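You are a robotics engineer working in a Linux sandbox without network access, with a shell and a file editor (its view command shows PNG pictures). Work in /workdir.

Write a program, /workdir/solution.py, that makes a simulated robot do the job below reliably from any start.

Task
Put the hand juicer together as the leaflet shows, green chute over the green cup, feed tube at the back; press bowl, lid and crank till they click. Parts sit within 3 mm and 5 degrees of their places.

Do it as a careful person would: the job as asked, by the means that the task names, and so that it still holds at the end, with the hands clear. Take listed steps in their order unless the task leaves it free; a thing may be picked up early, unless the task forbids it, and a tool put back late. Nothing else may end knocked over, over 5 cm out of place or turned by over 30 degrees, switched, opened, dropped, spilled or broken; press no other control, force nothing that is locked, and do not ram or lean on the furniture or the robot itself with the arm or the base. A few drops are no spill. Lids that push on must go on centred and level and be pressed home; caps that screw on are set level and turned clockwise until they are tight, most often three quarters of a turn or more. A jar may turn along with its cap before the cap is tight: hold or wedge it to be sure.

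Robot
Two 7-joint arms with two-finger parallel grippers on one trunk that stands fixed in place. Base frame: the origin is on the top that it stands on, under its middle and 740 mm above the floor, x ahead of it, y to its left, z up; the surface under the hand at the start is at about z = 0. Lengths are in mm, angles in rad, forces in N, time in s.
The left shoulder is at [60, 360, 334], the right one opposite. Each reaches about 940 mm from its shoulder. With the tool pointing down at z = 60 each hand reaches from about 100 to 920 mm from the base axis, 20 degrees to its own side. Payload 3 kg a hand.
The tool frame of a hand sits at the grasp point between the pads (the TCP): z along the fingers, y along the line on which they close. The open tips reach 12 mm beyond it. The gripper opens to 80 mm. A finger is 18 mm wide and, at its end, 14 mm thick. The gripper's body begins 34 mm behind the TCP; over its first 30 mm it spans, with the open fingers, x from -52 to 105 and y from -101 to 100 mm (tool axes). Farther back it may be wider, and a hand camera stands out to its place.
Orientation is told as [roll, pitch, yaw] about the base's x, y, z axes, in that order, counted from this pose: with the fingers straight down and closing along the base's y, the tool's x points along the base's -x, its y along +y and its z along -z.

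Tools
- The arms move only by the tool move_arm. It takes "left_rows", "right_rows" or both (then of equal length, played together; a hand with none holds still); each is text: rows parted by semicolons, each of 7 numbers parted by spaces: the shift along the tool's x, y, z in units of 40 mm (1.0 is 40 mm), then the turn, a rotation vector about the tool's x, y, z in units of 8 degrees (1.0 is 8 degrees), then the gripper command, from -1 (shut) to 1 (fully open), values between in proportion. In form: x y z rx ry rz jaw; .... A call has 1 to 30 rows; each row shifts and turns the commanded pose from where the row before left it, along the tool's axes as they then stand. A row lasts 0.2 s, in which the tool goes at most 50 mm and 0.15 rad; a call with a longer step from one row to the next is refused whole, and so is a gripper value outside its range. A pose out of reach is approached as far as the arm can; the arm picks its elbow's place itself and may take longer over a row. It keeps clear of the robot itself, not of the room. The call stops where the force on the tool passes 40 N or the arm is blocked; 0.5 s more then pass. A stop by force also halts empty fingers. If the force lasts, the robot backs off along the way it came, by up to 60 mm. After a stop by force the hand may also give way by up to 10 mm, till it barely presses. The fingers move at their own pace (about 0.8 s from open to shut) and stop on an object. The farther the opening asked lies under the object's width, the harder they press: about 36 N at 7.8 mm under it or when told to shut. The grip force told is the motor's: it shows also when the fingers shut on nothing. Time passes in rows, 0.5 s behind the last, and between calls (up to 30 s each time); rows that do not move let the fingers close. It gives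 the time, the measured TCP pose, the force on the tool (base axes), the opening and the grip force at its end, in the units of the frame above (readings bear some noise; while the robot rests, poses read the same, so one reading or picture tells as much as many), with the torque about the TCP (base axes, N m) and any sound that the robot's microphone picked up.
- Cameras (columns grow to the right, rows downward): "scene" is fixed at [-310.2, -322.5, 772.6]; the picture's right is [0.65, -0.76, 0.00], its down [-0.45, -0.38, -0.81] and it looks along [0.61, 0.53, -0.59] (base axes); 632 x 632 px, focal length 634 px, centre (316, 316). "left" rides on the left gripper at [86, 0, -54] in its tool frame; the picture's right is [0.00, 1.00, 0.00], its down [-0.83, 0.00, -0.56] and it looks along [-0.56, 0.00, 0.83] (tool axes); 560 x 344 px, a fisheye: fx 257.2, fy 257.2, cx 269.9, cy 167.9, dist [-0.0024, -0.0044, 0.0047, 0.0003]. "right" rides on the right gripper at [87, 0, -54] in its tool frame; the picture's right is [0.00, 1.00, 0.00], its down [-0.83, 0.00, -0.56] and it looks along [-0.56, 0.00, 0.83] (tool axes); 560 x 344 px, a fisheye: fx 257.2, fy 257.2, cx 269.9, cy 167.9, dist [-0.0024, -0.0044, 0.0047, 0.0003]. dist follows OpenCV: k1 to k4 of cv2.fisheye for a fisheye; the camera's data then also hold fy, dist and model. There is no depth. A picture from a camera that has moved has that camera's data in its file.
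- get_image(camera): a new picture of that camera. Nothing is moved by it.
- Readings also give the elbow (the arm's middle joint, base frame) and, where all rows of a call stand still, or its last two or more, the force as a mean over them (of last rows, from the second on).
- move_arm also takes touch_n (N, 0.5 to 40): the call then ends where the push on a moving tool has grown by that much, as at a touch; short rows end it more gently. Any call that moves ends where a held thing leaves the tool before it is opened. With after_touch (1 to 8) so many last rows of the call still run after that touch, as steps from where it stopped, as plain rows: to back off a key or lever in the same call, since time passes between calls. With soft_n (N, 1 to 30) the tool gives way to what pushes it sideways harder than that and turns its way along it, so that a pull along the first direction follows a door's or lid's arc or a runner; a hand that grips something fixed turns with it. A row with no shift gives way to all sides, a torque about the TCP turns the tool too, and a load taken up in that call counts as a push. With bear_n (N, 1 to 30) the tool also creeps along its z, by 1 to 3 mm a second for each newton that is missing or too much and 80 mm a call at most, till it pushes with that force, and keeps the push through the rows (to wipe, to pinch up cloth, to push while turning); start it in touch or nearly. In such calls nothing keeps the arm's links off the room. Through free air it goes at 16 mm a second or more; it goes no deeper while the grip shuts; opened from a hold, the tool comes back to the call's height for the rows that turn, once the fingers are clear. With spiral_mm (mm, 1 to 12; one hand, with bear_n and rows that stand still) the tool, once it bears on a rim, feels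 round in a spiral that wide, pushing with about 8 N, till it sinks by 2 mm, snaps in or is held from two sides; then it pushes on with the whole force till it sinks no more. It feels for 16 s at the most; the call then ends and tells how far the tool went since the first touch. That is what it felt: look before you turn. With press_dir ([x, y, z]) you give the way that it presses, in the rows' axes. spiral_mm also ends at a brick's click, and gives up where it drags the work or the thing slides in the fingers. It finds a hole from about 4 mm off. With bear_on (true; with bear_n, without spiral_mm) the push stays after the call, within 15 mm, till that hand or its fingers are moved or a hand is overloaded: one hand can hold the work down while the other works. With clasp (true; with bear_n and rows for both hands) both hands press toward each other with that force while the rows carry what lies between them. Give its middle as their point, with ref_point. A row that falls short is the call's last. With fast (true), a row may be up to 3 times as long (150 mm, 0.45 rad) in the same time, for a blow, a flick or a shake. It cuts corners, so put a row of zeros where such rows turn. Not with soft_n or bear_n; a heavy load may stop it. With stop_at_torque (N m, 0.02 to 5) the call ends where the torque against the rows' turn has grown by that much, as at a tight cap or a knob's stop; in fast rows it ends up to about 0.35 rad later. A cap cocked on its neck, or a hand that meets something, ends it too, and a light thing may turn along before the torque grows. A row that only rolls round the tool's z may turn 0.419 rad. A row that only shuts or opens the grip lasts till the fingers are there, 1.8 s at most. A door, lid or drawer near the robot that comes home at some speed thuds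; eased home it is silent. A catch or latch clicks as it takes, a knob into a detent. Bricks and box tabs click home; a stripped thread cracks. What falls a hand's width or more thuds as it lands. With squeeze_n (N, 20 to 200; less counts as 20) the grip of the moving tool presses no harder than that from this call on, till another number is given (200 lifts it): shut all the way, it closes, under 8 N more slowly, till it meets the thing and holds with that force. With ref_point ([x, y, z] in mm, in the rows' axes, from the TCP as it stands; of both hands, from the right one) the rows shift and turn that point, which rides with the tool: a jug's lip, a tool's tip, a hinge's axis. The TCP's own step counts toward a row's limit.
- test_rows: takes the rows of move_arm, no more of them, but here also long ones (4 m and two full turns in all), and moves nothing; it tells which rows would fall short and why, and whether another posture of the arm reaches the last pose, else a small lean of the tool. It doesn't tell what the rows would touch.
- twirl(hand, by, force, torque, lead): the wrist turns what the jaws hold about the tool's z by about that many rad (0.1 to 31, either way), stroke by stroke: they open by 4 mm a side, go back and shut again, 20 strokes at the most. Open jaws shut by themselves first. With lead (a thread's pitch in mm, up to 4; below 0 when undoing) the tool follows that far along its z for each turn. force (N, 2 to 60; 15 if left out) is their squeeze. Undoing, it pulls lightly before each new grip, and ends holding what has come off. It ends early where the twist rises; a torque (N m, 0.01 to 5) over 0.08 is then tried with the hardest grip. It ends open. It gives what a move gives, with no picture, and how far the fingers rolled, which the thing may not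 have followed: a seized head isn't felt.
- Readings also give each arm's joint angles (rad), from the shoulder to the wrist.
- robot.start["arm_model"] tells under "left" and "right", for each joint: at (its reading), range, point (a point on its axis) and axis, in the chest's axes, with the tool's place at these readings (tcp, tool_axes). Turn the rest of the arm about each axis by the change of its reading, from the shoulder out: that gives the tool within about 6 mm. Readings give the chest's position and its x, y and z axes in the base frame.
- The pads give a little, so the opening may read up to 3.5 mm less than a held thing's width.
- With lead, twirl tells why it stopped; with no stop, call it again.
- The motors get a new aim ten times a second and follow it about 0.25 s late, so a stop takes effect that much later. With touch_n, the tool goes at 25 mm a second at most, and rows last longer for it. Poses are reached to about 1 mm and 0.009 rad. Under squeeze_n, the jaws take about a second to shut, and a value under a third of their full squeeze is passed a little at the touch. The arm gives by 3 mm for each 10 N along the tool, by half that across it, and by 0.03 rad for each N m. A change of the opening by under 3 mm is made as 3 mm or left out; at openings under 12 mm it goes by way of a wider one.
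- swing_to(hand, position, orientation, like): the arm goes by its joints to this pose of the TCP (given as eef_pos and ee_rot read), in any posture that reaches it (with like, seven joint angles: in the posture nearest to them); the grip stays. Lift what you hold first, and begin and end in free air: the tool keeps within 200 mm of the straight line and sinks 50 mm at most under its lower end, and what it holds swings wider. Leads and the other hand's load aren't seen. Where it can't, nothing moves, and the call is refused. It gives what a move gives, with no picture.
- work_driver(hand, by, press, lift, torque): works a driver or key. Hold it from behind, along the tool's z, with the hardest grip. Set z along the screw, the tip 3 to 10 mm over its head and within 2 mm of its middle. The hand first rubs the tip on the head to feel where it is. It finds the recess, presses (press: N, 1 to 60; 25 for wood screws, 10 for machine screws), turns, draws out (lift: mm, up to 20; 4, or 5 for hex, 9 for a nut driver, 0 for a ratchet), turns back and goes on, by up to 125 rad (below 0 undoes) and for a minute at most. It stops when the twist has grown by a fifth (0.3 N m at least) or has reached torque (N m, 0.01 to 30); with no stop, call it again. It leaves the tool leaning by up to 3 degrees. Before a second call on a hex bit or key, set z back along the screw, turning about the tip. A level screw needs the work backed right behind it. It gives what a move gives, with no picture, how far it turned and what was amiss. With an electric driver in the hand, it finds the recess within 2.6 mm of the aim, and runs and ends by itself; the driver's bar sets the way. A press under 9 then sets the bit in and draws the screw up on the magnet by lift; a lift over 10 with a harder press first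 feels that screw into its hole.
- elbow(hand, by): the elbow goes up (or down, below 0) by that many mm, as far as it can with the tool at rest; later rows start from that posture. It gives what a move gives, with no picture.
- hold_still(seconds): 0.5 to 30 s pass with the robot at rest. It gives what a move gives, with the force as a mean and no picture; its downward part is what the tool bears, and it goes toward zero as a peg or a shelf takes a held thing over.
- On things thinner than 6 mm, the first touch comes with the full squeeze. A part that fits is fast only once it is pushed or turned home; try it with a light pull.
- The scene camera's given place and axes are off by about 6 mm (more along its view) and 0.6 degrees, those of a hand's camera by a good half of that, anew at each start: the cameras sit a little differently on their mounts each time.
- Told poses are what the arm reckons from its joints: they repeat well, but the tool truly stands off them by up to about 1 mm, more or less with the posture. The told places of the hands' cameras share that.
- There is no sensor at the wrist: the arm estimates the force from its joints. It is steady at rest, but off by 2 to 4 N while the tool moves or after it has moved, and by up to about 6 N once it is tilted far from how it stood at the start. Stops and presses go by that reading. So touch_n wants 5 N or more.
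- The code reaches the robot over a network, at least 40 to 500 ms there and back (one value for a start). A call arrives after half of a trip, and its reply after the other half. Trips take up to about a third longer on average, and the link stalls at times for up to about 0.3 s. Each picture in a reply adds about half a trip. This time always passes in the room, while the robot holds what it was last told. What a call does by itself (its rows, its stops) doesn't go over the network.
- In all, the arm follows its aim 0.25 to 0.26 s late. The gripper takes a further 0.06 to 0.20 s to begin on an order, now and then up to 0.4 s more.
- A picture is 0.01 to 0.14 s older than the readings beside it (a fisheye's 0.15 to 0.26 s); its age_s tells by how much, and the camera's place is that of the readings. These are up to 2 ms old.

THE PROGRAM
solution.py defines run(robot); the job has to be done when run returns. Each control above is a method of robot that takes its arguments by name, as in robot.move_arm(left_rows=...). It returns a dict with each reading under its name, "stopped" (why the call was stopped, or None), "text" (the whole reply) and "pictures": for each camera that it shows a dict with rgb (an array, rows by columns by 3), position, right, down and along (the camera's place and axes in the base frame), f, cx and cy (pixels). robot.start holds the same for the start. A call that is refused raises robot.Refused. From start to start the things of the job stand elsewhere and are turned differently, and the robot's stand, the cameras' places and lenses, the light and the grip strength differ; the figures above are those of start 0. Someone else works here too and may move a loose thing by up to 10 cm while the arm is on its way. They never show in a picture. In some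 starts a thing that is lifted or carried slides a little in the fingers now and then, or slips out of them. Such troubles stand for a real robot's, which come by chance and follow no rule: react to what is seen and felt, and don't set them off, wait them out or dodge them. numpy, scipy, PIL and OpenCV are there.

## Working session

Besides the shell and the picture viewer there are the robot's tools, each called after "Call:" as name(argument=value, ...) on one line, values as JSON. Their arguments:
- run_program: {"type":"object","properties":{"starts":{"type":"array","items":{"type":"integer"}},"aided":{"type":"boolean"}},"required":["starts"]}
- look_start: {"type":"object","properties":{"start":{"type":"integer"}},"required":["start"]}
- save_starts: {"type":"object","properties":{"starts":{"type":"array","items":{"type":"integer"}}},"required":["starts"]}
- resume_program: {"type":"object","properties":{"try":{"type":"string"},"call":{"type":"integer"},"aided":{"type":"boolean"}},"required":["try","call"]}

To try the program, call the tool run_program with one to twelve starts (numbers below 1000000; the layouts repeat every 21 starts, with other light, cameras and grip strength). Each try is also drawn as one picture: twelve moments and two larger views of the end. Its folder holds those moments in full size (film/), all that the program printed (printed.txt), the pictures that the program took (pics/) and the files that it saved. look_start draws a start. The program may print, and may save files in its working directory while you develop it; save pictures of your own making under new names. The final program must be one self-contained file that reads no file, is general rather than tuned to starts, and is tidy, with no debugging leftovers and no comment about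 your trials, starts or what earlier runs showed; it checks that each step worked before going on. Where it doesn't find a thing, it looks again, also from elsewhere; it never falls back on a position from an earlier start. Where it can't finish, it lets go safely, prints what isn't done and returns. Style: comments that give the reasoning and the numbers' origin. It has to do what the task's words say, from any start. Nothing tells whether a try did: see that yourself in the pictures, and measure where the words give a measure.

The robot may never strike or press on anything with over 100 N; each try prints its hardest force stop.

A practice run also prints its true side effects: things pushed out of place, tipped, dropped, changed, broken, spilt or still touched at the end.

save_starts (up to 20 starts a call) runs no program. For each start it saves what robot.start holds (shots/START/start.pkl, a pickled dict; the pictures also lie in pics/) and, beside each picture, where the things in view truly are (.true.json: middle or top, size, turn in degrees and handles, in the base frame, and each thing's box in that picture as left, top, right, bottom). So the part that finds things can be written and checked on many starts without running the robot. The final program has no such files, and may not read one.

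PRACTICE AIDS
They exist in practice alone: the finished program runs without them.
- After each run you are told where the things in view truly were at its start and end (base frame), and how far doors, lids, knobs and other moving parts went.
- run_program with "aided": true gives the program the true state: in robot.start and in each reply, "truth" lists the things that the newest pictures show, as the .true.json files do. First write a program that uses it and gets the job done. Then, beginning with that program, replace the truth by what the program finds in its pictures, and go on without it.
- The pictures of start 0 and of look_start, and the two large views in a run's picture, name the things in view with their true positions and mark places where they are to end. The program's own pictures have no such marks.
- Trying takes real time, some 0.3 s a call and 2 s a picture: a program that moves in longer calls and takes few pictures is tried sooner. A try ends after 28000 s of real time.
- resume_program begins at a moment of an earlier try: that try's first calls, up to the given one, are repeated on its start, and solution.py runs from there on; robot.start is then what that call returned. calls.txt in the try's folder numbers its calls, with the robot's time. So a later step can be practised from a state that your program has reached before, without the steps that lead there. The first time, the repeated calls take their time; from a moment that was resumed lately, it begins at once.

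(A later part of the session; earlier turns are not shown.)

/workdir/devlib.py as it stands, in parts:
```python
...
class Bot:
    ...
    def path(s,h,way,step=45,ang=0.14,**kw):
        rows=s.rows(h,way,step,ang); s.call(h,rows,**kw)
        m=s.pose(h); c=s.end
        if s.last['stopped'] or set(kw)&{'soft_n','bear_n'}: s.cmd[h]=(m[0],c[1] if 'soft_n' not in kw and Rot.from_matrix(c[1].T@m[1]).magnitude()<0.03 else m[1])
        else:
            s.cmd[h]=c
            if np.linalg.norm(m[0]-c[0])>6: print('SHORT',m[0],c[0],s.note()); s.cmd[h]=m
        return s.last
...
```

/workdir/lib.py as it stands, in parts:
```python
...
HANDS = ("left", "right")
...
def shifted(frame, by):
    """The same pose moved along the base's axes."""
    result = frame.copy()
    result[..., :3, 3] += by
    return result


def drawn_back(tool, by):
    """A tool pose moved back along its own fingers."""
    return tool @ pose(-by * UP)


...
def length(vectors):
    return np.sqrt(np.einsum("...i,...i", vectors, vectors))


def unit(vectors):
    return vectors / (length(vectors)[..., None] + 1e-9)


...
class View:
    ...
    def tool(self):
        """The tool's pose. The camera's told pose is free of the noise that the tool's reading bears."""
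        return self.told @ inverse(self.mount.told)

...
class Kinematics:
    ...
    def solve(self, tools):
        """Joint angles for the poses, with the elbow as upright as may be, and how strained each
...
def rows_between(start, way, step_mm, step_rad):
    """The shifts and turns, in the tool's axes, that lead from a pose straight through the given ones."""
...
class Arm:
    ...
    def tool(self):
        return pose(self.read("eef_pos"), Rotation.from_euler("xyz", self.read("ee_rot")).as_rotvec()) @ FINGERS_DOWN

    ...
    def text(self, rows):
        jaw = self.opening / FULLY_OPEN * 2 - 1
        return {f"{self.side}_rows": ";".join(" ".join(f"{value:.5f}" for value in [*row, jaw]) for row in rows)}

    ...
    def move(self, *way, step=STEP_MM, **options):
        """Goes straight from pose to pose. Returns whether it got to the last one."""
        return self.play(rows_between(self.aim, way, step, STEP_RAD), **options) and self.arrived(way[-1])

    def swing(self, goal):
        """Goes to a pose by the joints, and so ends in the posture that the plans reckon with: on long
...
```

```bash
cd /workdir; cat src/i_job.py
```

```text
# ---------------------------------------------------------------------------------------------
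# The job

# Where each arm waits, and from where it looks over the bench: bearing, radius, height and pitch.
# The right arm has a wall at its side, so it waits straight ahead.
PARKING = {"left": (1.9, 450, 460), "right": (-0.1, 400, 460)}
LOOKOUTS = {"left": [(0.85, 400, 320, 0.7), (0.15, 450, 320, 0.5), (-0.45, 450, 320, 0.6), (-1.0, 400, 320, 0.7)],
            "right": [(0.3, 380, 320, 0.95), (0.3, 460, 320, 0.5), (0.7, 620, 320, 0.45), (1.15, 620, 320, 0.6),
                      (0.95, 400, 320, 0.7)]}
BENCH = lattice(spread(-20, 660, 4), spread(-330, 770, 4), [0])
# Things that can't be mistaken come first, since the place of each one is barred to the rest.
SEARCH_ORDER = ["stand", "lid", "bowl", "cage", "strainer", "auger", "green cup", "pusher", "ring", "washer",
                "crank", "clear cup", "sieve"]
# True sightings have a merit of 0.2 and more from the lookouts.
LEAST_MERIT = 0.15
# From close by a part scores 0.5 and more, and another kit's ring of much the same size up to 0.43.
CLOSE_SCORE, CLOSE_MERIT = 0.46, 0.2
# A shape that is truly there scores 0.5 and more; clutter gives up to 0.35.
SURE_SCORE = 0.42
# Someone else may move a thing by up to 100 mm.
MOVED = 130.0
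# A carry that costs more than this is cramped or strained enough to be worth a regrasp.
AWKWARD = 6.0
# The force reading is off by up to 4 N on the move.
TOUCH = 6.0
# Where a part that doesn't go in is tried next. The tightest fit, the crank's, catches from 1.5 mm off.
FEELING = np.vstack([np.zeros((2, 3)), 2.2 * heading(np.arange(6) * np.pi / 3),
                     3.8 * heading((np.arange(6) + 0.5) * np.pi / 3)])
ATTEMPTS = 8


class Setback(Exception):
    """A step went wrong, and has to be planned anew."""


class Job:
    def __init__(self, robot):
        readings = dict(robot.start)
        self.arms = [Arm(robot, side, readings) for side in HANDS]
        self.room = Room([arm.kinematics.shoulder * (1, 1, 0) for arm in self.arms])
        self.things = self.room.things
        # The poses, in the stand's frame, of the parts that are on it.
        self.seated = {}
        # Things that aren't where they were last seen, and things that have been looked for in vain alarm.
        self.lost, self.trusted = set(), set()
        # Each name of a part with a place at which a close look didn't bear it out.
        self.refuted = []
        self.busy = None
        self.headroom = 12.0

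    # -- Getting about ----------------------------------------------------------------------------

    def route(self, arm, goal, load=None):
        """Poses that lead up and round to above a goal. load is a held part's name and pose in the hand."""
        carried = finger_points(arm.opening)
        if load:
            carried = np.vstack([carried, apply(load[1], self.room.clouds[load[0]][::4])])
        # Things may have been moved, so the hand stays above all loose parts, and widely above the juicer.
        tops = np.maximum(self.room.widened(self.room.heights(without=load and load[0]))[-1], TALLEST_PART) + self.headroom
        if "stand" in self.things:
            around = length(self.room.places - self.things["stand"][:3, 3]) < MOVED
            tops[around] = np.maximum(tops[around], tops[self.room.cells(self.things["stand"][:3, 3])])

        def rise(start, end):
            angles = arm.kinematics.between(start, end)
            points = [apply(arm.kinematics.chain(angles)[0], carried), arm.kinematics.hull(angles)]
            return self.room.depth(tops, np.hstack(points)).max()

        ends = [shifted(end, rise(end, end) * UP) for end in (arm.aim, goal)]
        way, hand = arm.kinematics.stages(*ends, 24), np.vstack([carried, BODY])
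        # The robot doesn't know what the hand holds, and would brush the other arm's foot with it.
        if self.room.gaps(apply(arm.kinematics.stages(*ends, 2), hand)).min() < 25:
            way, pushes = arm.kinematics.stages(*ends, 7), lattice(spread(0, 300, 15), [0], [0])
            for stage in way[1:-1]:
                stage[:3, 3] += pushes[np.argmax(self.room.gaps(apply(stage, hand) + pushes[:, None]).min(1) > 30)]
        # The swing's bulge would carry the hand toward the leaflets and the wall.
        way[:, 0, 3] = np.minimum(way[:, 0, 3], max(*way[[0, -1], 0, 3], 440))
        rises = np.pad([rise(start, end) for start, end in zip(way, way[1:])], 1)
        return shifted(way, np.maximum(rises[:-1], rises[1:])[:, None] * UP)

    def approach(self, arm, goal, load=None):
        """Goes up and round to above a goal. Returns whether it got there."""
        for index, stage in enumerate(self.route(arm, goal, load)):
            (arm.swing if index else arm.move)(stage)
            if arm.readings["stopped"] or length((arm.tool - stage)[:3, 3]) > 20:
                return False
        return True

    def travel(self, arm, goal, load=None):
        """Goes to a goal or, with a load, to above it."""
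        if self.approach(arm, goal, load) and (load or arm.move(goal)):
            return
        trouble = arm.readings["stopped"] or ""
        if "left the tool" in trouble:
            raise Setback(f"the {load[0]} has slipped out")
        # Whatever stopped the arm isn't on the map, so later ways lead higher.
        self.headroom += 30 * bool(trouble)
        arm.snags.append(goal)
        raise Setback(f"the {arm.side} arm didn't get to {np.round(goal[:3, 3])}")

    def use(self, arm):
        """Parks the other arm, so that this one has the bench to itself."""
        if self.busy not in (None, arm):
            self.travel(self.busy, self.busy.station(*PARKING[self.busy.side]))
        self.busy = arm

    # -- Finding the parts ------------------------------------------------------------------------

    def survey(self):
        """Pairs of views of the whole bench."""
        views = []
        for arm in self.arms:
            self.use(arm)
            arm.opening = FULLY_OPEN
            own = []
            for lookout in LOOKOUTS[arm.side]:
                # The pair is 56 mm apart, which gives depths to about 6 mm.
                self.travel(arm, arm.station(*lookout) @ pose((0, -28, 0)))
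                own.append(arm.look())
                arm.move(arm.aim @ pose((0, 56, 0)))
                own.append(arm.look())
            arm.mount.calibrate(own)
            views += own
        return views

    def look_at(self, point, height):
        """Two views of a point, from about that high above it and to both sides."""
        arm = min(self.arms, key=lambda arm: abs(arm.kinematics.distance(point) - 520) + 130 * (arm is not self.busy))
        self.use(arm)
        arm.opening = FULLY_OPEN
        bearing, distance = arm.kinematics.bearing(pose(point)), arm.kinematics.distance(point)
        # Where the hand can't stand back from the point, it tips its camera toward it instead.
        radius = np.clip(distance - 40, 380, 720)
        pitch = np.clip(0.3 + (radius + 40 - distance) / (height + 80), 0, 0.9)
        views = []
        for side in (-70, 70):
            self.approach(arm, arm.station(bearing + side / radius, radius, point[2] + height, pitch))
            views.append(arm.look())
        return views

    def middle(self, name):
        return apply(self.things[name], SHAPES[name].middle)

    def near(self, name, radius):
        return BENCH[length(BENCH[:, :2] - self.middle(name)[:2]) < radius]

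    def others(self, *names):
        return [(SHAPES[other], frame) for other, frame in self.things.items() if other not in {*names, *self.lost}]

    def find(self, name, views, places):
        """Looks for a thing at the places, and notes where it is. Returns whether it was found."""
        if name == "stand" and name in self.things:
            return self.locate_juicer(views, places)
        taken = self.room.footprint(self.things.keys() - {name, *self.lost}, 6)
        frames = list(candidates(views[::2] if len(views) > 8 else views, name, places[~taken[self.room.cells(places)]]))
        if name in self.things:
            frames.append(self.things[name])
        fits = [sighting(nearest, name, frame, others=self.others(name))
                for frame in frames if (nearest := showing(views, SHAPES[name], frame, 6))]
        for fit in fits:
            fit.merit *= 0.5 ** sum(other == name and length(place - fit.frame[:3, 3]) < 25 for other, place in self.refuted)
        fits = [fit for fit in fits if fit.merit > LEAST_MERIT]
        if fits:
            self.things[name] = max(fits, key=lambda fit: fit.merit * self.room.homeliness(fit.frame[:3, 3])).frame
        return bool(fits)

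    def locate_juicer(self, views, places, hiding=()):
        """Fits the stand with all that is on it: where it was, since it slides a little whenever a part is
        guided onto it, and failing that at the places. Returns whether it was found."""
        members = {"stand": np.eye(4)} | self.seated
        juicer = joined([(SHAPES[name], frame) for name, frame in members.items()])
        yaw = yaw_of(self.things["stand"])

        def fit_near(frame, doubt):
            # The stand looks much the same turned half round, but it won't have been turned so far.
            level = yawed(yaw + wrap(2 * (yaw_of(frame) - yaw)) / 2, frame[:3, 3] * (1, 1, 0))
            # Its height and tilt are left a little free, to take up the camera's errors.
            return Fit(views, juicer, level, [doubt, doubt, 0.7, 0.003, 0.003, doubt / 130], others=hiding)

        fit = fit_near(self.things["stand"], 2)
        if fit.score < SURE_SCORE + 0.08:
            fits = [fit, *(fit_near(frame, 6) for frame in [self.things["stand"], *candidates(views, "stand", places)])]
            fit = max(fits, key=lambda fit: fit.score * min(fit.shown / 0.4, 1))
        # A glimpse shows that it is still there, but is a poorer measure than the earlier pictures.
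        if fit.score > SURE_SCORE and fit.shown > 0.3:
            self.things.update({name: fit.frame @ frame for name, frame in members.items()})
        return fit.score > SURE_SCORE

    def begin(self):
        for arm in self.arms:
            # The hands start close to the back wall, where they have no room to turn.
            x, _, z = arm.aim[:3, 3]
            arm.move(shifted(arm.aim, (min(500 - x, 0), 0, 380 - z)))
        self.busy = self.arms[1]
        views = self.survey()
        for name in SEARCH_ORDER:
            self.find(name, views, BENCH) or self.comb(name)
            if name == "stand":
                self.room.learn_ground(views)
        self.room.learn_heights(views)

    def comb(self, name):
        """Looks for a thing all over the bench, from other places than the lookouts."""
        self.refuted.clear()
        for point in lattice((400, 200), (100, 350, -150, 600), [0]):
            if self.find(name, self.look_at(point, 260), BENCH[length(BENCH - point) < 300]):
                return
        raise Setback(f"the {name} can't be found")

    def recover(self):
        """Finds what is lost: from close by if that does, else from farther off."""
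        for name in sorted(self.lost, key=SEARCH_ORDER.index):
            last = self.middle(name)
            if not self.find(name, self.look_at(last * (1, 1, 0), 260), self.near(name, 1.3 * MOVED)):
                self.find(name, self.survey(), BENCH) or self.comb(name)
            self.lost.remove(name)
            if length(self.middle(name) - last) < 6:
                self.trusted.add(name)

    def confirm(self, name, views, doubt):
        """Makes sure that a thing lies where it is thought to, and refines that pose."""
        expected = self.middle(name)
        for doubt in (doubt, 2):
            fit = sighting(views, name, self.things[name], doubt, self.others(name))
            if fit.score > CLOSE_SCORE and fit.last_score > SURE_SCORE and fit.merit > CLOSE_MERIT:
                self.things[name] = fit.frame
                if length(self.middle(name) - expected) > 15:
                    raise Setback(f"the {name} has moved")
                return
            # It may have been moved between two pictures.
            views = views[-1:]
            if not self.find(name, views, self.near(name, MOVED)):
                break
            # From here it may show too poorly to tell, so it gets a look from straight above first.
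            if length(self.middle(name) - expected) > 25:
                raise Setback(f"the {name} has moved")
        self.refuted.append((name, self.things[name][:3, 3]))
        self.lost.add(name)
        raise Setback(f"the {name} isn't where it was")

    def mind_neighbours(self, name, view):
        """Makes sure that the things round about are still there: else one may be in the hand's way."""
        for other in SEARCH_ORDER[1:]:
            if other in {name, *self.seated, *self.trusted} or length(self.middle(other) - view.tool[:3, 3]) > 280:
                continue
            if view.shows(apply(self.things[other], SHAPES[other].points[::8]), self.others(other)).mean() > 0.9:
                if sighting([view], other, self.things[other], 3, self.others(other)).merit < LEAST_MERIT:
                    self.lost.add(other)
                    raise Setback(f"the {other} isn't where it was")

    # -- Planning ---------------------------------------------------------------------------------

    def seat(self, name, things=None):
        """Where a part comes to rest on the juicer. things stands in for the room's, here and below."""
        return (things or self.things)["stand"] @ pose(SEATS[name] + PROUD.get(name, 0) * UP)

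    def by_then(self, name, things=None):
        """Where the things will be when a part's turn has come."""
        earlier = {other: self.seat(other, things) for other in itertools.takewhile(name.__ne__, SEATS)}
        return (things or self.things) | earlier

    def spot(self, name, frame, **options):
        return Spot(self.room, self.arms, name, frame, **options)

    def seat_spot(self, name, things=None):
        # The crank's other grips would leave a finger under its arm.
        spot = self.spot(name, self.seat(name, things), leaving=True, things=self.by_then(name, things),
                         grips=GRIPS[name][:1] if name == "crank" else None)
        spot.is_seat = True
        return spot

    def plan(self, start, goal):
        """The best carry that the robot agrees it can reach, or None."""
        for _ in range(60):
            carry = Carry(start, goal, self.busy)
            if carry.cost == np.inf:
                break
            self.use(carry.arm)
            for spot, pick in zip(carry.spots, carry.picks):
                tool = spot.tools(carry.grip)[pick]
                way = carry.arm.kinematics.stages(carry.arm.aim, shifted(tool, HIGH_LOOK * UP), 8)
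                way[:, 2, 3] = np.maximum(way[:, 2, 3], way[-1, 2, 3])
                if not (spot.is_held or carry.arm.reaches([*way, tool])):
                    spot.strike(carry.arm, carry.grip, pick)
                    break
            else:
                return carry
        return None

    def set_aside(self, name, limit=np.inf):
        """Moves a part into the open, to where it can be taken in a way that suits its seat, if both
        carries together cost less than limit. Returns whether it did."""
        start, seat = self.spot(name, self.things[name]), self.seat_spot(name)
        choices = []
        for place in self.room.open_places(name, 4) if start.cost + seat.cost < limit else ():
            for frame in restings(name, place):
                onward = Carry(self.spot(name, frame, things=self.by_then(name)), seat).cost
                if onward < limit:
                    stop = self.spot(name, frame, leaving=True)
                    choices.append((Carry(start, stop).cost + onward, stop))
            if any(cost < AWKWARD + 1 for cost, _ in choices):
                break
        for cost, stop in sorted(choices, key=lambda choice: choice[0])[:4]:
            if cost < limit and (carry := self.plan(start, stop)):
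                self.carry_out(carry)
                self.confirm(name, [carry.arm.look()], 4)
                return True
        return False

    def make_room(self):
        """Shifts the stand away from an arm's foot, if the hands can't get at the cups' places there.
        It stays within the 50 mm and 30 degrees by which a thing may end out of place."""
        def hardship(stand):
            return max(self.seat_spot(name, self.things | {"stand": stand}).cost for name in UNGUIDED)

        stand = self.things["stand"]
        if self.seated or hardship(stand) < AWKWARD:
            return
        nearest = min(self.arms, key=lambda arm: arm.kinematics.distance(stand[:3, 3]))
        tops = self.room.widened(self.room.heights(without="stand"))[1]
        goals = [shifted(stand @ yawed(turn), 42 * heading(nearest.kinematics.bearing(stand) + aside))
                 for turn in spread(-0.42, 0.42, 0.14) for aside in spread(-0.8, 0.8, 0.4)]
        goal = min([stand] + [goal for goal in goals if self.room.depth(tops, apply(goal, self.room.clouds["stand"])) < 1],
                   key=hardship)
        if goal is not stand and (carry := self.plan(self.spot("stand", stand), self.spot("stand", goal, leaving=True))):
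            arm, held = carry.arm, self.take(carry)
            tool = goal @ inverse(held)
            arm.move(shifted(arm.aim, 12 * UP), shifted(tool, 12 * UP), step=3)
            arm.move(shifted(tool, -3 * UP), step=2, touch_n=TOUCH)
            self.let_go(carry, held)
            self.confirm("stand", [arm.look()], 3)

    # -- Taking and putting -----------------------------------------------------------------------

    def take(self, carry):
        """Grips the part and returns its pose in the hand."""
        arm, name, grip, pick = carry.arm, carry.name, carry.grip, carry.picks[0]

        def grasp(height=0.0):
            return shifted(above_table(self.things[name] @ grip.tools[pick], grip.opening), height * UP)

        arm.opening = grip.opening
        self.travel(arm, grasp(HIGH_LOOK))
        views = []
        for height, lower, doubt in ((HIGH_LOOK, LOW_LOOK, 3), (LOW_LOOK, 0, 1.5)):
            views.append(arm.look())
            self.confirm(name, views, doubt)
            if height == HIGH_LOOK:
                self.mind_neighbours(name, views[0])
            arm.move(grasp(height), grasp(lower), touch_n=TOUCH)
            miss = (arm.tool - grasp(lower))[:3, 3]
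            if length(miss[:2]) > 4 or miss[2] > 2.2:
                arm.snags.append(grasp())
                raise Setback(f"the hand didn't get down to the {name}")
        arm.grip(0, squeeze_n=grip.squeeze)
        if not grip.holds(arm.width):
            arm.grip(grip.opening)
            arm.snags.append(grasp())
            raise Setback(f"the grip on the {name} failed")
        # The jaws have pulled the part into their middle.
        held = inverse(arm.tool) @ self.things[name]
        return shifted(held, (0, -apply(held, (grip.tools[pick] @ grip.pivots[pick[0]])[:3, 3])[1], 0))

    def in_hand(self, view, carry, held):
        """The held part's pose as a view shows it. The pads fix it but for sliding along them."""
        shape, pivot = SHAPES[carry.name], carry.grip.pivots[carry.picks[0][0]]
        # The jaws drag the bowl and the lid round a little as they shut. A round part's turn can't be told.
        turns = {"bowl": (0.03, 0.05), "lid": (0.03, 0.05), "crank": (0.01, 0.05)}.get(carry.name, (0.004, 0.004))
        firm, slid = (Fit([view], shape, held, sigmas, pivot, carried=True)
                      for sigmas in ([0.7, 0.3, 0.6, 0.002, 0.01, turns[0]], [4, 0.3, 4, 0.002, 0.12, turns[1]]))
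        held = slid.frame if slid.score > firm.score + 0.08 else firm.frame
        view.load = [(shape, view.tool @ held)]
        return held

    def let_go(self, carry, held):
        self.things[carry.name] = carry.arm.tool @ held
        carry.arm.grip(carry.grip.opening)
        carry.arm.move(shifted(carry.arm.aim, 70 * UP))

    def sight_goal(self, carry, held):
        """Looks at the held part and at where it is to go. Returns its pose in the hand."""
        arm, name = carry.arm, carry.name
        for rise in (130, 0):
            view = arm.look()
            if not carry.grip.holds(arm.width):
                raise Setback(f"the {name} has slipped out")
            held = self.in_hand(view, carry, held)
            if not carry.spots[1].is_seat or self.locate_juicer([view], self.near("stand", MOVED)):
                return held
            arm.move(shifted(arm.aim, rise * UP))
        self.lost.add("stand")
        raise Setback("the stand isn't where it was")

    def put(self, carry, held):
        """Lowers the held part to the carry's goal, and lets go once it is down."""
        arm, name, grip, spot = carry.arm, carry.name, carry.grip, carry.spots[1]
        spin = 0 if name in CORES else yaw_of(inverse(spot.frame) @ spot.tools(grip)[carry.picks[1]] @ held)

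        def tool(height, aside=0.0):
            goal = (self.seat(name) if spot.is_seat else spot.frame) @ yawed(spin)
            return above_table(shifted(goal @ inverse(held), height * UP + aside), arm.width)

        def left_to_go():
            return (arm.tool - tool(0))[2, 3]

        self.travel(arm, tool(spot.entry + 12), (name, held))
        held = self.sight_goal(carry, held)
        if spot.is_seat and length((self.seat(name) - spot.frame)[:3, 3]) > 10:
            if not (onward := self.plan(carry.holding(), self.seat_spot(name))):
                raise Setback("the stand has moved")
            return self.put(onward, held)
        lowest, enough, push = grip.gap - 3.5, grip.gap + 1, TOUCH
        if spot.is_seat and name == "ring":
            # Squashed by the jaws, its bore needs a push to pass the spindle's shoulder, 14 mm above its seat.
            # Past that, it springs back and drops once it is let go.
            enough, push = 12.5, 14
        for tried, aside in enumerate(FEELING if spot.is_seat else FEELING[:1]):
            # The camera's errors cancel best where the part is close to its seat.
            if tried or left_to_go() > spot.entry + 35:
                arm.move(shifted(arm.aim, (spot.entry + 12 - left_to_go()) * UP) if tried else tool(spot.entry + 12))
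                held = self.sight_goal(carry, held)
            # A stop takes 0.25 s, so the stretch where the part may meet a rim is gone at 10 mm a second.
            arm.move(tool(spot.entry + 8, aside))
            if arm.move(tool(max(spot.entry - 8, lowest), aside), step=2, touch_n=push) and spot.entry - 8 > lowest:
                arm.move(tool(lowest, aside), touch_n=push)
            if left_to_go() < enough:
                return self.let_go(carry, held)
        arm.snags.append(tool(0))
        raise Setback(f"the {name} doesn't go down into its place")

    def put_down(self, carry, held):
        """Frees the hand after a failed carry: the part goes back, or else to an open place."""
        arm, name = carry.arm, carry.name
        frames = [self.things[name], *(frame for place in self.room.open_places(name, 3) for frame in restings(name, place))]
        for frame in frames:
            arm.grip(0)
            if not carry.grip.holds(arm.width):
                break
            spot = self.spot(name, frame, leaving=True)
            if (spot.entry < 12 or frame is frames[0]) and (back := self.plan(carry.holding(), spot)):
                with contextlib.suppress(Setback):
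                    return self.put(back, held)
        else:
            arm.move(shifted(arm.aim, -arm.aim[2, 3] * UP), touch_n=TOUCH)
        self.let_go(carry, held)
        self.lost.add(name)

    def carry_out(self, carry):
        held = self.take(carry)
        try:
            self.put(carry, held)
        except Setback:
            self.put_down(carry, held)
            raise

    def sits(self, name, views):
        """Whether pictures show a part in its place on the juicer."""
        shape = SHAPES[name]
        if not self.locate_juicer(views, self.near("stand", MOVED), [(shape, self.things[name])]):
            return False
        seat, turn = self.seat(name), 0.05 if name in CORES else 1e-4
        # A guided part can hardly be off to the side, but it may be stuck too high.
        doubts = [3, 3, 0.7, 0.005, 0.005, turn] if name in UNGUIDED else [0.8, 0.8, 4, 0.02, 0.02, turn]
        fit = Fit(views, shape, seat, doubts, others=self.others(name))
        if fit.score < SURE_SCORE:
            return False
        self.things[name] = fit.frame
        miss = inverse(seat) @ fit.frame
        if length(miss[:2, 3]) > 2.2 or abs(miss[2, 3]) > 3 or length(rotvec(miss)) > 0.06:
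            return False
        aside = miss[:3, 3] * (1, 1, 0) * (name in UNGUIDED)
        self.seated[name] = yawed(yaw_of(miss), SEATS[name] + aside + PROUD.get(name, 0) * UP)
        return True

    def press(self, name):
        """Pushes a part down with the fingertips till it clicks."""
        push = PRESSES[name]
        spot = self.spot(name, self.things[name], grips=[push])
        if not (carry := self.plan(spot, spot)):
            raise Setback(f"there is no way to press the {name}")
        arm, pick = carry.arm, carry.picks[0]
        arm.opening = push.opening
        self.travel(arm, shifted(spot.tools(push)[pick], 25 * UP))
        if not self.locate_juicer([arm.look()], self.near("stand", MOVED)):
            self.lost.add("stand")
        if self.lost or length((self.things[name] - spot.frame)[:3, 3]) > 10:
            raise Setback("the stand isn't where it was")
        tool = self.things[name] @ push.tools[pick]
        # These clips take about 20 N, and the second press makes sure that the part is right home.
        # At 3 mm for each 10 N, the arm's give is part of the way.
        arm.move(shifted(tool, 6 * UP))
        for force in (26, 33):
            arm.move(shifted(tool, -24 * UP), touch_n=force, step=1.5)
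            arm.move(shifted(tool, 6 * UP))
        if not any(arm.clicked for arm in self.arms):
            raise Setback(f"the {name} doesn't click")
        self.seated[name][2, 3] = SEATS[name][2]

    # -- The leaflet's steps ----------------------------------------------------------------------

    def clear_the_way(self):
        """Moves into the open what would be hard to take once the juicer has grown beside it."""
        self.make_room()
        for name in reversed(SEATS):
            direct = Carry(self.spot(name, self.things[name], things=self.by_then(name)), self.seat_spot(name)).cost
            if direct > AWKWARD:
                self.set_aside(name, direct - 1)

    def bring(self, name):
        """Gets a part to its seat, or at least one move nearer to it."""
        start, seat = self.spot(name, self.things[name]), self.seat_spot(name)
        if carry := self.plan(start, seat):
            for arm in self.arms:
                arm.clicked = False
            self.carry_out(carry)
            if not (self.sits(name, [carry.arm.look()]) or self.sits(name, self.look_at(self.middle(name), 130))):
                raise Setback(f"the {name} doesn't sit in its place")
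            return
        if seat.cost == np.inf:
            self.make_room()
        # Either the part needs another grasp, or loose neighbours are in the way.
        if not (self.set_aside(name) or any(map(self.set_aside, self.hindrances(name)))):
            self.room.doubt_round(name)
            self.lost.add(name)
            raise Setback(f"there is no way to take the {name}")

    def hindrances(self, name):
        """The fewest loose parts without which a hand could get at both a part and its seat."""
        ends = np.array([self.middle(name), self.seat(name)[:3, 3]])
        loose = sorted(SEATS.keys() - {name, *self.seated}, key=lambda other: length(self.middle(other) - ends).min())
        for group in itertools.chain(*(itertools.combinations(loose[:4], count) for count in (1, 2, 4))):
            rest = {other: frame for other, frame in self.things.items() if other not in group}
            spots = self.spot(name, self.things[name], things=rest), self.seat_spot(name, rest)
            if Carry(*spots).cost < np.inf or self.spot(name, self.things[name]).cost == np.inf > spots[0].cost:
                return group
        return ()

    def assemble(self, name):
        for _ in range(3):
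            if name not in self.seated:
                self.bring(name)
        if name not in self.seated:
            raise Setback(f"the {name} can't be brought to its place")
        if name in PRESSES:
            self.press(name)

    def persist(self, step, *arguments):
        for _ in range(ATTEMPTS):
            try:
                self.recover()
                return step(*arguments)
            except Setback as setback:
                print(f"Trying again, as {setback}.")
                last = setback
        raise last

    def work(self):
        for name in SEATS:
            if name not in self.seated:
                self.persist(self.assemble, name)

    def finish(self):
        with contextlib.suppress(Setback):
            self.travel(self.busy, self.busy.station(*PARKING[self.busy.side]))


def run(robot):
    job = Job(robot)
    try:
        job.begin()
        job.persist(job.clear_the_way)
        job.work()
    except Setback as setback:
        print(f"Not done: {setback}.")
    job.finish()
```

```bash
cd /workdir; cat devjob.py; cat solution.py; cat build.py; cat sm.py; cat ov.py; cat tmp/st.py; cat ed.py
```

```text
"""dev wrapper: logs, saves views and state"""
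import sys,pickle,time,os,traceback
sys.path.insert(0,'/workdir')
import lib
from lib import *
from data import NAMES
LOG=open('log.txt','a')
def log(*a): print(*a,file=LOG,flush=True)
f1=lambda a,n=1: ' '.join('%.*f'%(n,x) for x in np.ravel(a))
class Spy:
    def __init__(s,robot,n=0): s.r=robot; s.n=n; s.start=robot.start; s.Refused=robot.Refused; s.truth={NAMES.get(t['name'],t['name']):t for t in robot.start.get('truth') or []}; s.pics=0; s.swings=0; s.clock=0
    def __getattr__(s,k):
        if k.startswith('__'): raise AttributeError(k)
        def call(**kw):
            s.n+=1
            try: r=getattr(s.r,k)(**kw)
            except s.Refused as e:
                log('      REFUSED #%d'%s.n,k,f1(kw.get('position',[]),0),str(e)[:100]); raise
            s.clock=r.get('clock',s.clock)
            for t in r.get('truth') or []: s.truth[NAMES.get(t['name'],t['name'])]=t
            if k=='move_arm':
                h='left' if 'left_rows' in kw else 'right'; o={a:b for a,b in kw.items() if not a.endswith('rows') and a!='press_dir'}
                if o or r['stopped'] or 'heard' in r or any('leant' in a or 'of reach' in a for a in r): log('      #%d t%.0f'%(s.n,s.clock),h[0],o,'pos',f1(r[h+'_eef_pos']),'F',f1(r[h+'_ft_force']),'w %.1f'%r[h+'_width'],(r['stopped'] or '').replace('the force on the tool changed by as much as was asked','TOUCH').split('; the comm')[0][:150],r.get('heard',''),[a for a in r if 'reach' in a or 'leant' in a or 'spiral' in a or 'sank' in a])
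            if k=='swing_to':
                h=kw['hand']; q=np.array(r[h+'_joint angles']); dq=np.abs(q-kw['like']).max(); s.swings+=1
                if r['stopped'] or dq>0.35 or 'heard' in r: log('      #%d t%.0f swing'%(s.n,s.clock),h[0],f1(kw['position'],0),'dq %.2f'%dq,'w %.1f'%r[h+'_width'],(r['stopped'] or '')[:120],r.get('heard',''),'swung')
            if k=='test_rows' and any('fall short' in a for a in r): log('      #%d test:'%s.n,r['text'][:200].replace('\n',' / '))
            return r
        return call
def true_frame(spy,n):
    t=spy.truth.get(n)
    if not t: return None
    s=SHAPES[n]; f=yawed(np.radians(t['yaw']),t['centre'])
    return shifted(f,-f[:3,:3]@(s.middle if n in('bowl','crank') else s.middle*(0,0,1)))
def err(spy,n,frame):
    T=true_frame(spy,n)
    if T is None: return ''
    if n=='crank' and tilt_of(frame)>0.3: return 'err '+f1(apply(frame,SHAPES[n].middle)-spy.truth[n]['centre'])
    return 'err '+f1((frame-T)[:3,3])+(' y%.1f'%np.degrees(wrap(yaw_of(frame)-yaw_of(T))) if n in CORES else '')
SPY=[None]; JOB=[None]; VIEWS=[]
_look=Arm.look
def look(arm):
    v=_look(arm); k=len(VIEWS); v.id=k; VIEWS.append(1)
    pickle.dump(dict(picture={a:b for a,b in v.picture.items()},width=v.width,side=arm.side,fix=arm.mount.fix,told=arm.mount.told,things=dict(JOB[0].things),truth=dict(SPY[0].truth)),open('v%03d.pkl'%k,'wb'))
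    return v
Arm.look=look
_Fit=Fit.__init__
def fit_init(s,views,shape,frame,sigmas,axes=None,others=(),carried=False):
    _Fit(s,views,shape,frame,sigmas,axes,others,carried)
    who=sys._getframe(1).f_code.co_name
    if who in('<listcomp>','<genexpr>'): who=sys._getframe(2).f_code.co_name
    if who not in('sighting',): log('    fit',who,[getattr(v,'id','') for v in views],'score %.2f shown %.2f'%(s.score,s.shown),'step',f1(s.step[:3]),'/',f1(np.degrees(s.step[3:])))
Fit.__init__=fit_init
_sight=lib.sighting
def sight(views,name,frame,*a,**k):
    f=_sight(views,name,frame,*a,**k)
    who=sys._getframe(1).f_code.co_name
    if len(views)<4 and who not in('find','<listcomp>') and (who!='mind_neighbours' or f.merit<0.2): log('    sight',sys._getframe(1).f_code.co_name,name,[v.id for v in views],'merit %.2f score %.2f'%(f.merit,f.score),'at',f1(f.frame[:3,3]),'step',f1(f.step[:3]),err(SPY[0],name,f.frame))
    return f
lib.sighting=sight
class DevJob(Job):
    def save(s,tag):
        spy=SPY[0]
        for a in s.arms: a.robot=None
        R=s.arms[0].readings; R.pop('pictures',None)
        pl=s.room.places; s.room.places=None
        pickle.dump((s,spy.n,spy.truth),open('state_%s.pkl'%tag.replace(' ','_'),'wb')); s.room.places=pl
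        for a in s.arms: a.robot=spy
    def begin(s):
        super().begin()
        for n in SHAPES: log('  found',n,f1(s.things[n][:3,3],0),err(SPY[0],n,s.things[n]))
    def clear_the_way(s):
        log('== clear call %d t%.0f real %.0f'%(SPY[0].n,SPY[0].clock,time.time()-T0)); s.save('clear%d'%SPY[0].n); return super().clear_the_way()
    def find(s,name,views,places):
        r=super().find(name,views,places)
        if len(views)<16 or len(VIEWS)>18: log('  refind',name,[v.id for v in views][-2:],r,*([f1(s.things[name][:3,3],0),'tilt %.1f'%tilt_of(s.things[name]),err(SPY[0],name,s.things[name])] if r else []))
        return r
    def assemble(s,name,*a):
        log('== %s call %d t%.0f real %.0f'%(name,SPY[0].n,SPY[0].clock,time.time()-T0)); s.save(name+'' if not os.path.exists('state_%s.pkl'%name.replace(' ','_')) else name+str(SPY[0].n)); return super().assemble(name,*a)
    def plan(s,*a,**k):
        c=super().plan(*a,**k)
        if c: log('  plan',c.name,c.arm.side,'grip',GRIPS[c.name].index(c.grip) if c.grip in GRIPS[c.name] else 'press','cost %.1f'%c.cost,'lean',f1([tilt_of(q.tools(c.grip)[i]@FINGERS_DOWN) for q,i in zip(c.spots,c.picks)],2),'to',f1(c.spots[1].frame[:3,3],0))
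        else: log('  no plan')
        return c
    def in_hand(s,view,carry,held,*a):
        h=super().in_hand(view,carry,held,*a); log('    held',err(SPY[0],carry.name,view.tool@h),'stand',err(SPY[0],'stand',s.things['stand'])); return h
    def sits(s,name,*a,**k):
        try:
            r=super().sits(name,*a,**k)
            if not r: log('  !! NOT SITTING')
            return r
        finally:
            A,B=true_frame(SPY[0],'stand'),true_frame(SPY[0],name)
            if A is not None and B is not None: m=inverse(A@pose(SEATS[name]))@B; log('    TRUE miss',f1(m[:3,3]),'y%.1f'%np.degrees(yaw_of(m)) if name in CORES else '','stand',err(SPY[0],'stand',s.things['stand']))
_si=Setback.__init__
def si(s,*a): Exception.__init__(s,*a); log('  !!',*a)
Setback.__init__=si
T0=time.time()
def patch(job):
    for k in ('lost','trusted'): job.__dict__.setdefault(k,set())
    for a in job.arms: a.__dict__.setdefault('clicked',False)
    job.__dict__.setdefault('refuted',[]); job.__dict__.setdefault('headroom',12.0)
    job.room.__dict__.setdefault('mats',np.zeros(Room.SIZE,bool))
def run(robot,state=None,clear=False):
    spy=SPY[0]=Spy(robot)
    if state:
        job,spy.n,truth=pickle.load(open(state,'rb')); spy.truth={**truth,**spy.truth}; JOB[0]=job
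        job.room.places=Room([]).places
        for a in job.arms:
            a.robot=spy; a.readings.update(robot.start); a.aim=a.tool; a.snags=getattr(a,'snags',[])
        job.begin=lambda:None
        if 'state_clear' not in state or 'clear_cup' in state and not clear: job.clear_the_way=lambda:None
        patch(job)
        if isinstance(job.seated,list): job.seated={n:pose(SEATS[n]) for n in job.seated}
        DevJob.save=lambda s,t:None
    else: job=JOB[0]=DevJob(spy)
    lib.Job=lambda robot:job
    try: lib.run(spy)
    except Exception: log(traceback.format_exc()); print(traceback.format_exc()[-600:])
    log('end t%.0f real %.0f swings %d'%(spy.clock,time.time()-T0,spy.swings))
import sys; sys.path.insert(0,'/workdir')
import devjob
def run(robot): devjob.run(robot)
import glob,sys
def text(): return ''.join(open(f).read() for f in sorted(glob.glob('/workdir/src/*.py'))).rstrip()+'\n'
if __name__=='__main__':
    t=text(); open('/workdir/lib.py','w').write(t)
    if len(sys.argv)>1 and sys.argv[1]=='final': open('/workdir/solution.py','w').write(t)
"""sm.py run... : compact summary of log.txt"""
import sys,re,glob
for d in [d for r in sys.argv[1:] for d in sorted(glob.glob('/workdir/runs/%03d_start%s'%(int(r.split(':')[0]),(r+':*').split(':')[1])))]:
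    out=[]; cur=d[14:]+':'; hand=[]
    for l in open(d+'/log.txt'):
        l=l.strip(); w=l.split()
        if not l: continue
        if l.startswith('=='): out.append(cur); m=re.match(r'== (.*) call (\d+)',l); cur='%s#%s'%(m[1][:7],m[2])
        elif l.startswith('found'):
            e=[abs(float(x)) for x in l.split('err')[1].split()[:2]] if 'err' in l else [0]
            if max(e)>4: cur+=' '+l
        elif l.startswith('plan'):
            m=re.match(r'plan (.*) (left|right) grip (\w+) cost (\S+) lean (\S+) (\S+) to (.*)',l)
            if m[3]!='press': cur+=' %s%s%s %.1f/%.1f'%('' if cur.startswith(m[1][:7]) else '['+m[1]+' to '+m[7]+']',m[2][0].upper(),m[3].strip('0'),float(m[5]),float(m[6]))
        elif l.startswith('sight'):
            m=float(l.split('merit')[1].split()[0])
            if m<0.36: cur+=' m%s%.2f(v%s)'%(w[2][:4] if 'neigh' in l else '',m,re.search(r'(\d+)\]',l)[1])
        elif l.startswith('fit in_hand'):
            hand.append((float(w[4]),l.split('step')[1].strip(),w[2]))
            if len(hand)==2:
                if hand[1][0]>hand[0][0]+0.08: cur+=' SLID%s(%.2f>%.2f %s)'%(hand[1][2],hand[0][0],hand[1][0],hand[1][1])
                elif hand[0][0]<0.45: cur+=' hand%s%.2f'%(hand[0][2],hand[0][0])
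                hand=[]
        elif l.startswith('fit'):
            s=float(l.split('score')[1].split()[0])
            tag=' %s%s'%(w[1][:4],w[2])
            if (s<0.5 or (w[1]=='calibrate' and s<0.8)) and tag not in cur: cur+=tag+'%.2f'%s
        elif l.startswith('TRUE'):
            v=[float(x.lstrip('y')) for x in l.split('stand')[0].split()[2:]]
            if max(map(abs,v[:2]))>1.6 or (len(v)>3 and abs(v[3])>1.5): cur+=' MISS%s'%v
        elif l.startswith('!!'): cur+=' !!'+l[3:]
        elif l.startswith('#'):
            if 'test:' in l: cur+=' t'
            elif 'spiral' in l: cur+=' spiral'+w[0]
            elif 'snap' in l: cur+=' snap'
            elif 'TOUCH' not in l and ('stopped' in l or not l.endswith('  []')): cur+=' <%s %s>'%(w[0],l.split(' w ')[1][:140])
        elif l.startswith('held'): pass
        elif l.startswith('refind'): cur+=' {'+l+'}'
        else: cur+=' {'+l[:110]+'}'
    t=' | '.join(out+[cur]); t=re.sub(r'( t){4,}',lambda m:' t*%d'%(len(m[0])//2),t); t=re.sub(r'( \{no plan\}){3,}',lambda m:' np*%d'%(len(m[0])//10),t)
    t=t.replace('(the readings are from after the stop)','').replace('the force on the tool passed its limit at','FORCE').replace('it found no way there; nothing moved','').replace(' approached as far as the arm can','')
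    print(t)
"""ov.py run ids [names] : overlay of the things as known at the NEXT view"""
import sys,pickle,glob,os
sys.path.insert(0,'/workdir')
from lib import *
from mont import mont
def rundir(r): return glob.glob('/workdir/runs/%03d_start%s'%(int(str(r).split(':')[0]),(str(r)+':*').split(':')[1]))[0]
def view(r,i):
    d=pickle.load(open(rundir(r)+'/v%03d.pkl'%i,'rb')); m=Mount(); m.fix=d['fix']; m.told=d['told']
    v=View(d['picture'],m,d['width']); v.id=i; v.things=d['things']; v.truth=d['truth']; v.side=d['side']; return v
def draw(v,items,k=1.5,every=3):
    im=cv2.resize(v.rgb,None,fx=k,fy=k,interpolation=cv2.INTER_CUBIC)
    for s,f in items:
        for q in Trace(v,s,f,1,[o for o in items if o[1] is not f]).pixels[::every]: cv2.circle(im,tuple(((q+0.5)*k).astype(int)),0,(255,0,0))
    return im
if __name__=='__main__':
    r=sys.argv[1]; ids=list(map(int,sys.argv[2].split(','))); k=float(sys.argv[3]) if len(sys.argv)>3 else 1.2; ims=[]
    for i in ids:
        v=view(r,i); th=view(r,i+1).things if os.path.exists(rundir(r)+'/v%03d.pkl'%(i+1)) else v.things
        ims.append(draw(v,[(SHAPES[n],f) for n,f in th.items()],k))
    mont(ims,2 if k>1 else 3,'/workdir/tmp/o.png',1,labels=list(map(str,ids)))
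import sys,os; sys.path.insert(0,'/workdir')
os.chdir('/workdir/tmp')
from devjob import *
def state(r,tag):
    import ov
    job,n,truth=pickle.load(open(ov.rundir(r)+'/state_%s.pkl'%tag,'rb')); job.room.places=Room([]).places
    patch(job); return job,truth
def showmap(job,fn='/workdir/tmp/o.png',k=1.3):
    h=job.room.heights(); im=cv2.applyColorMap(np.uint8(np.clip(h*1.0+ (h>0)*40,0,255)),cv2.COLORMAP_JET); im[h==0]=(60,60,60); im[(h==0)&job.room.bare]=(130,130,130)
    im=cv2.resize(im[::-1,::-1],None,fx=k,fy=k,interpolation=cv2.INTER_NEAREST); cv2.imwrite(fn,im)
def sub(f,a,b):
    f='/workdir/'+f; t=open(f).read(); assert t.count(a)==1,(f,a,t.count(a)); open(f,'w').write(t.replace(a,b))
def cut(f,a,b,new=''):
    f='/workdir/'+f; t=open(f).read(); assert t.count(a)==1,(f,a,t.count(a)); i=t.index(a); j=t.index(b,i) if b else len(t); open(f,'w').write(t[:i]+new+t[j:])
```

View /workdir/start0/pics/000_scene.png

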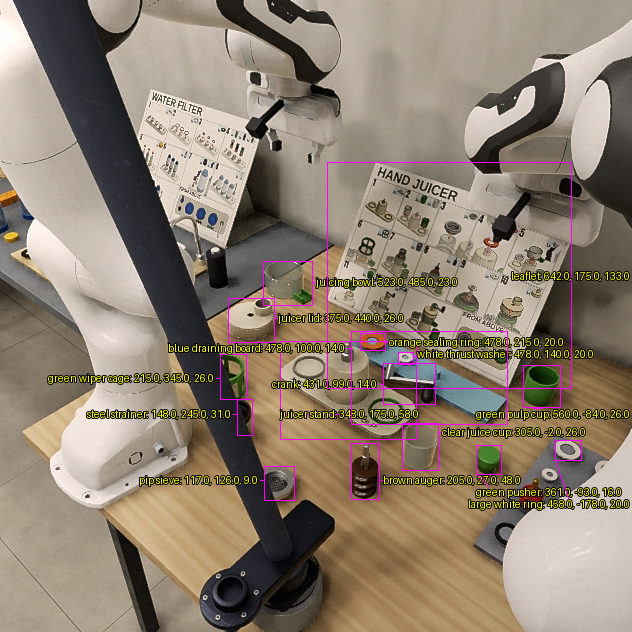

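```bash
cd /workdir; python3 build.py; cat > solution.py <<'E'
import sys; sys.path.insert(0,'/workdir')
from lib import *
def run(robot):
    R=dict(robot.start); L,Rr=[Arm(robot,s,R) for s in HANDS]
    for arm in (L,Rr):
        x,_,z=arm.aim[:3,3]; arm.move(shifted(arm.aim,(min(450-x,0),0,400-z)))
    def frame(p,z,y):
        z=unit(np.array(z,float)); y=np.array(y,float); y=unit(y-z*(y@z)); f=np.eye(4); f[:3,:3]=np.array([np.cross(y,z),y,z]).T; f[:3,3]=p; return f
    def best(arm,p,z,y):
        fs=np.array([frame(p,z,y),frame(p,z,-np.array(y))]); a,s=arm.kinematics.solve(fs); print(arm.side,s); return fs[s.argmin()]
    for zl,yl,zr,yr in (((0.3,-1,-0.3),(1,0,0),(-0.3,1,0.3),(0,0,1)), ((0.3,-0.7,-0.7),(1,0,0),(0.3,0.7,-0.7),(0,0.7,0.7)), ((0.3,-0.8,-0.5),(1,0,0),(0.3,0.8,-0.5),(1,0,0))):
        p=np.array([400,0,330.])
        a=best(L,p,zl,yl); b=best(Rr,p,zr,yr)
        Rr.swing(drawn_back(b,200)); L.swing(drawn_back(a,100)); L.move(a)
        print('at',L.tool[:3,3].round(),Rr.tool[:3,3].round())
        for d in (150,110,90,70,50,30,10,0):
            r=robot.test_rows(**Rr.text(rows_between(Rr.aim,[drawn_back(b,d)],np.inf,np.inf))); print(d,r['text'][:160].replace('\n',' / '))
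        for d in (150,110,70,50,40,30):
            ok=Rr.move(drawn_back(b,d),touch_n=6); print('move',d,ok,length((Rr.tool-drawn_back(b,d))[:3,3]).round(1),R['stopped'],[k for k in R if 'reach' in k])
            if not ok: break
        robot.get_image(camera='scene'); robot.get_image(camera='right')
        Rr.move(drawn_back(b,200)); L.move(drawn_back(a,150))
E
```

```text
(no output)
```

Call:
run_program(starts=[0], aided=true)

```text
start 0: the program ran to its end; ended at 81 s after 63 calls; force stops 0; side effects: none; picture: runs/028_start0/film.png
truly, at the start (base frame, mm): juicer stand middle [348.0, 175.0, 58.0], turned -90.0 degrees; clear juice cup middle [305.0, -2.0, 26.0], turned -87.0 degrees; green pulp cup middle [560.0, -84.0, 26.0], turned -16.0 degrees; pip sieve middle [117.0, 126.0, 9.0], turned 28.0 degrees; orange sealing ring middle [478.0, 215.0, 20.0], turned -90.0 degrees; green wiper cage middle [215.0, 345.0, 26.0], turned 159.0 degrees; steel strainer middle [148.0, 245.0, 31.0], turned 5.0 degrees; brown auger middle [205.0, 27.0, 48.0], turned 101.0 degrees; white thrust washer middle [478.0, 140.0, 20.0], turned -90.0 degrees; green pusher middle [361.0, -93.0, 16.0], turned -68.0 degrees; juicing bowl middle [523.0, 485.0, 23.0], turned -97.0 degrees; juicer lid middle [375.0, 440.0, 26.0], turned -115.0 degrees; crank middle [431.0, 99.0, 14.0], turned -70.0 degrees; leaflet middle [642.0, 175.0, 133.0], turned -90.0 degrees; blue draining board middle [478.0, 100.0, 14.0], turned -90.0 degrees; large white ring middle [458.0, -178.0, 20.0], turned -90.0 degrees
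truly, at the end (base frame, mm): juicer stand middle [348.0, 175.0, 58.0], turned -90.0 degrees; clear juice cup middle [305.0, -2.0, 26.0], turned -87.0 degrees; green pulp cup middle [560.0, -84.0, 26.0], turned -16.0 degrees; pip sieve middle [117.0, 126.0, 9.0], turned 28.0 degrees; orange sealing ring middle [478.0, 215.0, 20.0], turned -90.0 degrees; green wiper cage middle [215.0, 345.0, 26.0], turned 159.0 degrees; steel strainer middle [148.0, 245.0, 31.0], turned 5.0 degrees; brown auger middle [205.0, 27.0, 48.0], turned 101.0 degrees; white thrust washer middle [478.0, 140.0, 20.0], turned -90.0 degrees; green pusher middle [361.0, -93.0, 16.0], turned -68.0 degrees; juicing bowl middle [523.0, 485.0, 23.0], turned -97.0 degrees; juicer lid middle [375.0, 440.0, 26.0], turned -115.0 degrees; crank middle [431.0, 99.0, 14.0], turned -70.0 degrees; red valve middle [325.0, -178.0, 41.0], turned -90.0 degrees; small white ring middle [393.0, -178.0, 20.0], turned -90.0 degrees; blue draining board middle [478.0, 100.0, 14.0], turned -90.0 degrees
left [1.00377143        inf]
right [0.52823293        inf]
at [400.  -0. 329.] [ 456. -185.  275.]
150 every row is in reach
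110 every row is in reach
90 every row is in reach
70 every row is in reach
50 every row is in reach
30 every row is in reach
10 every row is in reach
0 every row is in reach
move 150 True 0.3 None []
move 110 True 0.6 None []
move 70 True 0.4 None []
move 50 True 0.6 None []
move 40 True 0.7 None []
move 30 True 0.4 None []
left [0.54332483 3.20279996]
right [0.46944087 0.74035971]
at [400.   0. 330.] [ 342. -135.  465.]
150 every row is in reach
110 every row is in reach
90 every row is in reach
70 every row is in reach
50 every row is in reach
30 every row is in reach
10 every row is in reach
0 every row is in reach
move 150 True 0.7 None []
move 110 True 0.5 None []
move 70 True 0.7 None []
move 50 False 16.9 stopped in row 1 (right hand): the force on the tool changed by as much as was asked (hand on the other arm); the commanded pose now lies on the row's line, as far along as the tool got []
left [3.21628186 4.6013552 ]
right [4.5961956  3.21303213]
at [400.   0. 330.] [ 340. -162.  431.]
150 every row is in reach
110 every row is in reach
90 every row is in reach
70 every row is in reach
50 every row is in reach
30 every row is in reach
10 every row is in reach
0 every row is in reach
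move 150 True 0.5 None []
move 110 True 0.7 None []
move 70 True 0.8 None []
move 50 True 0.4 None []
move 40 True 0.3 None []
move 30 False 8.5 stopped in row 1 (right hand): the force on the tool changed by as much as was asked (hand on the other arm); the commanded pose now lies on the row's line, as far along as the tool got []
```

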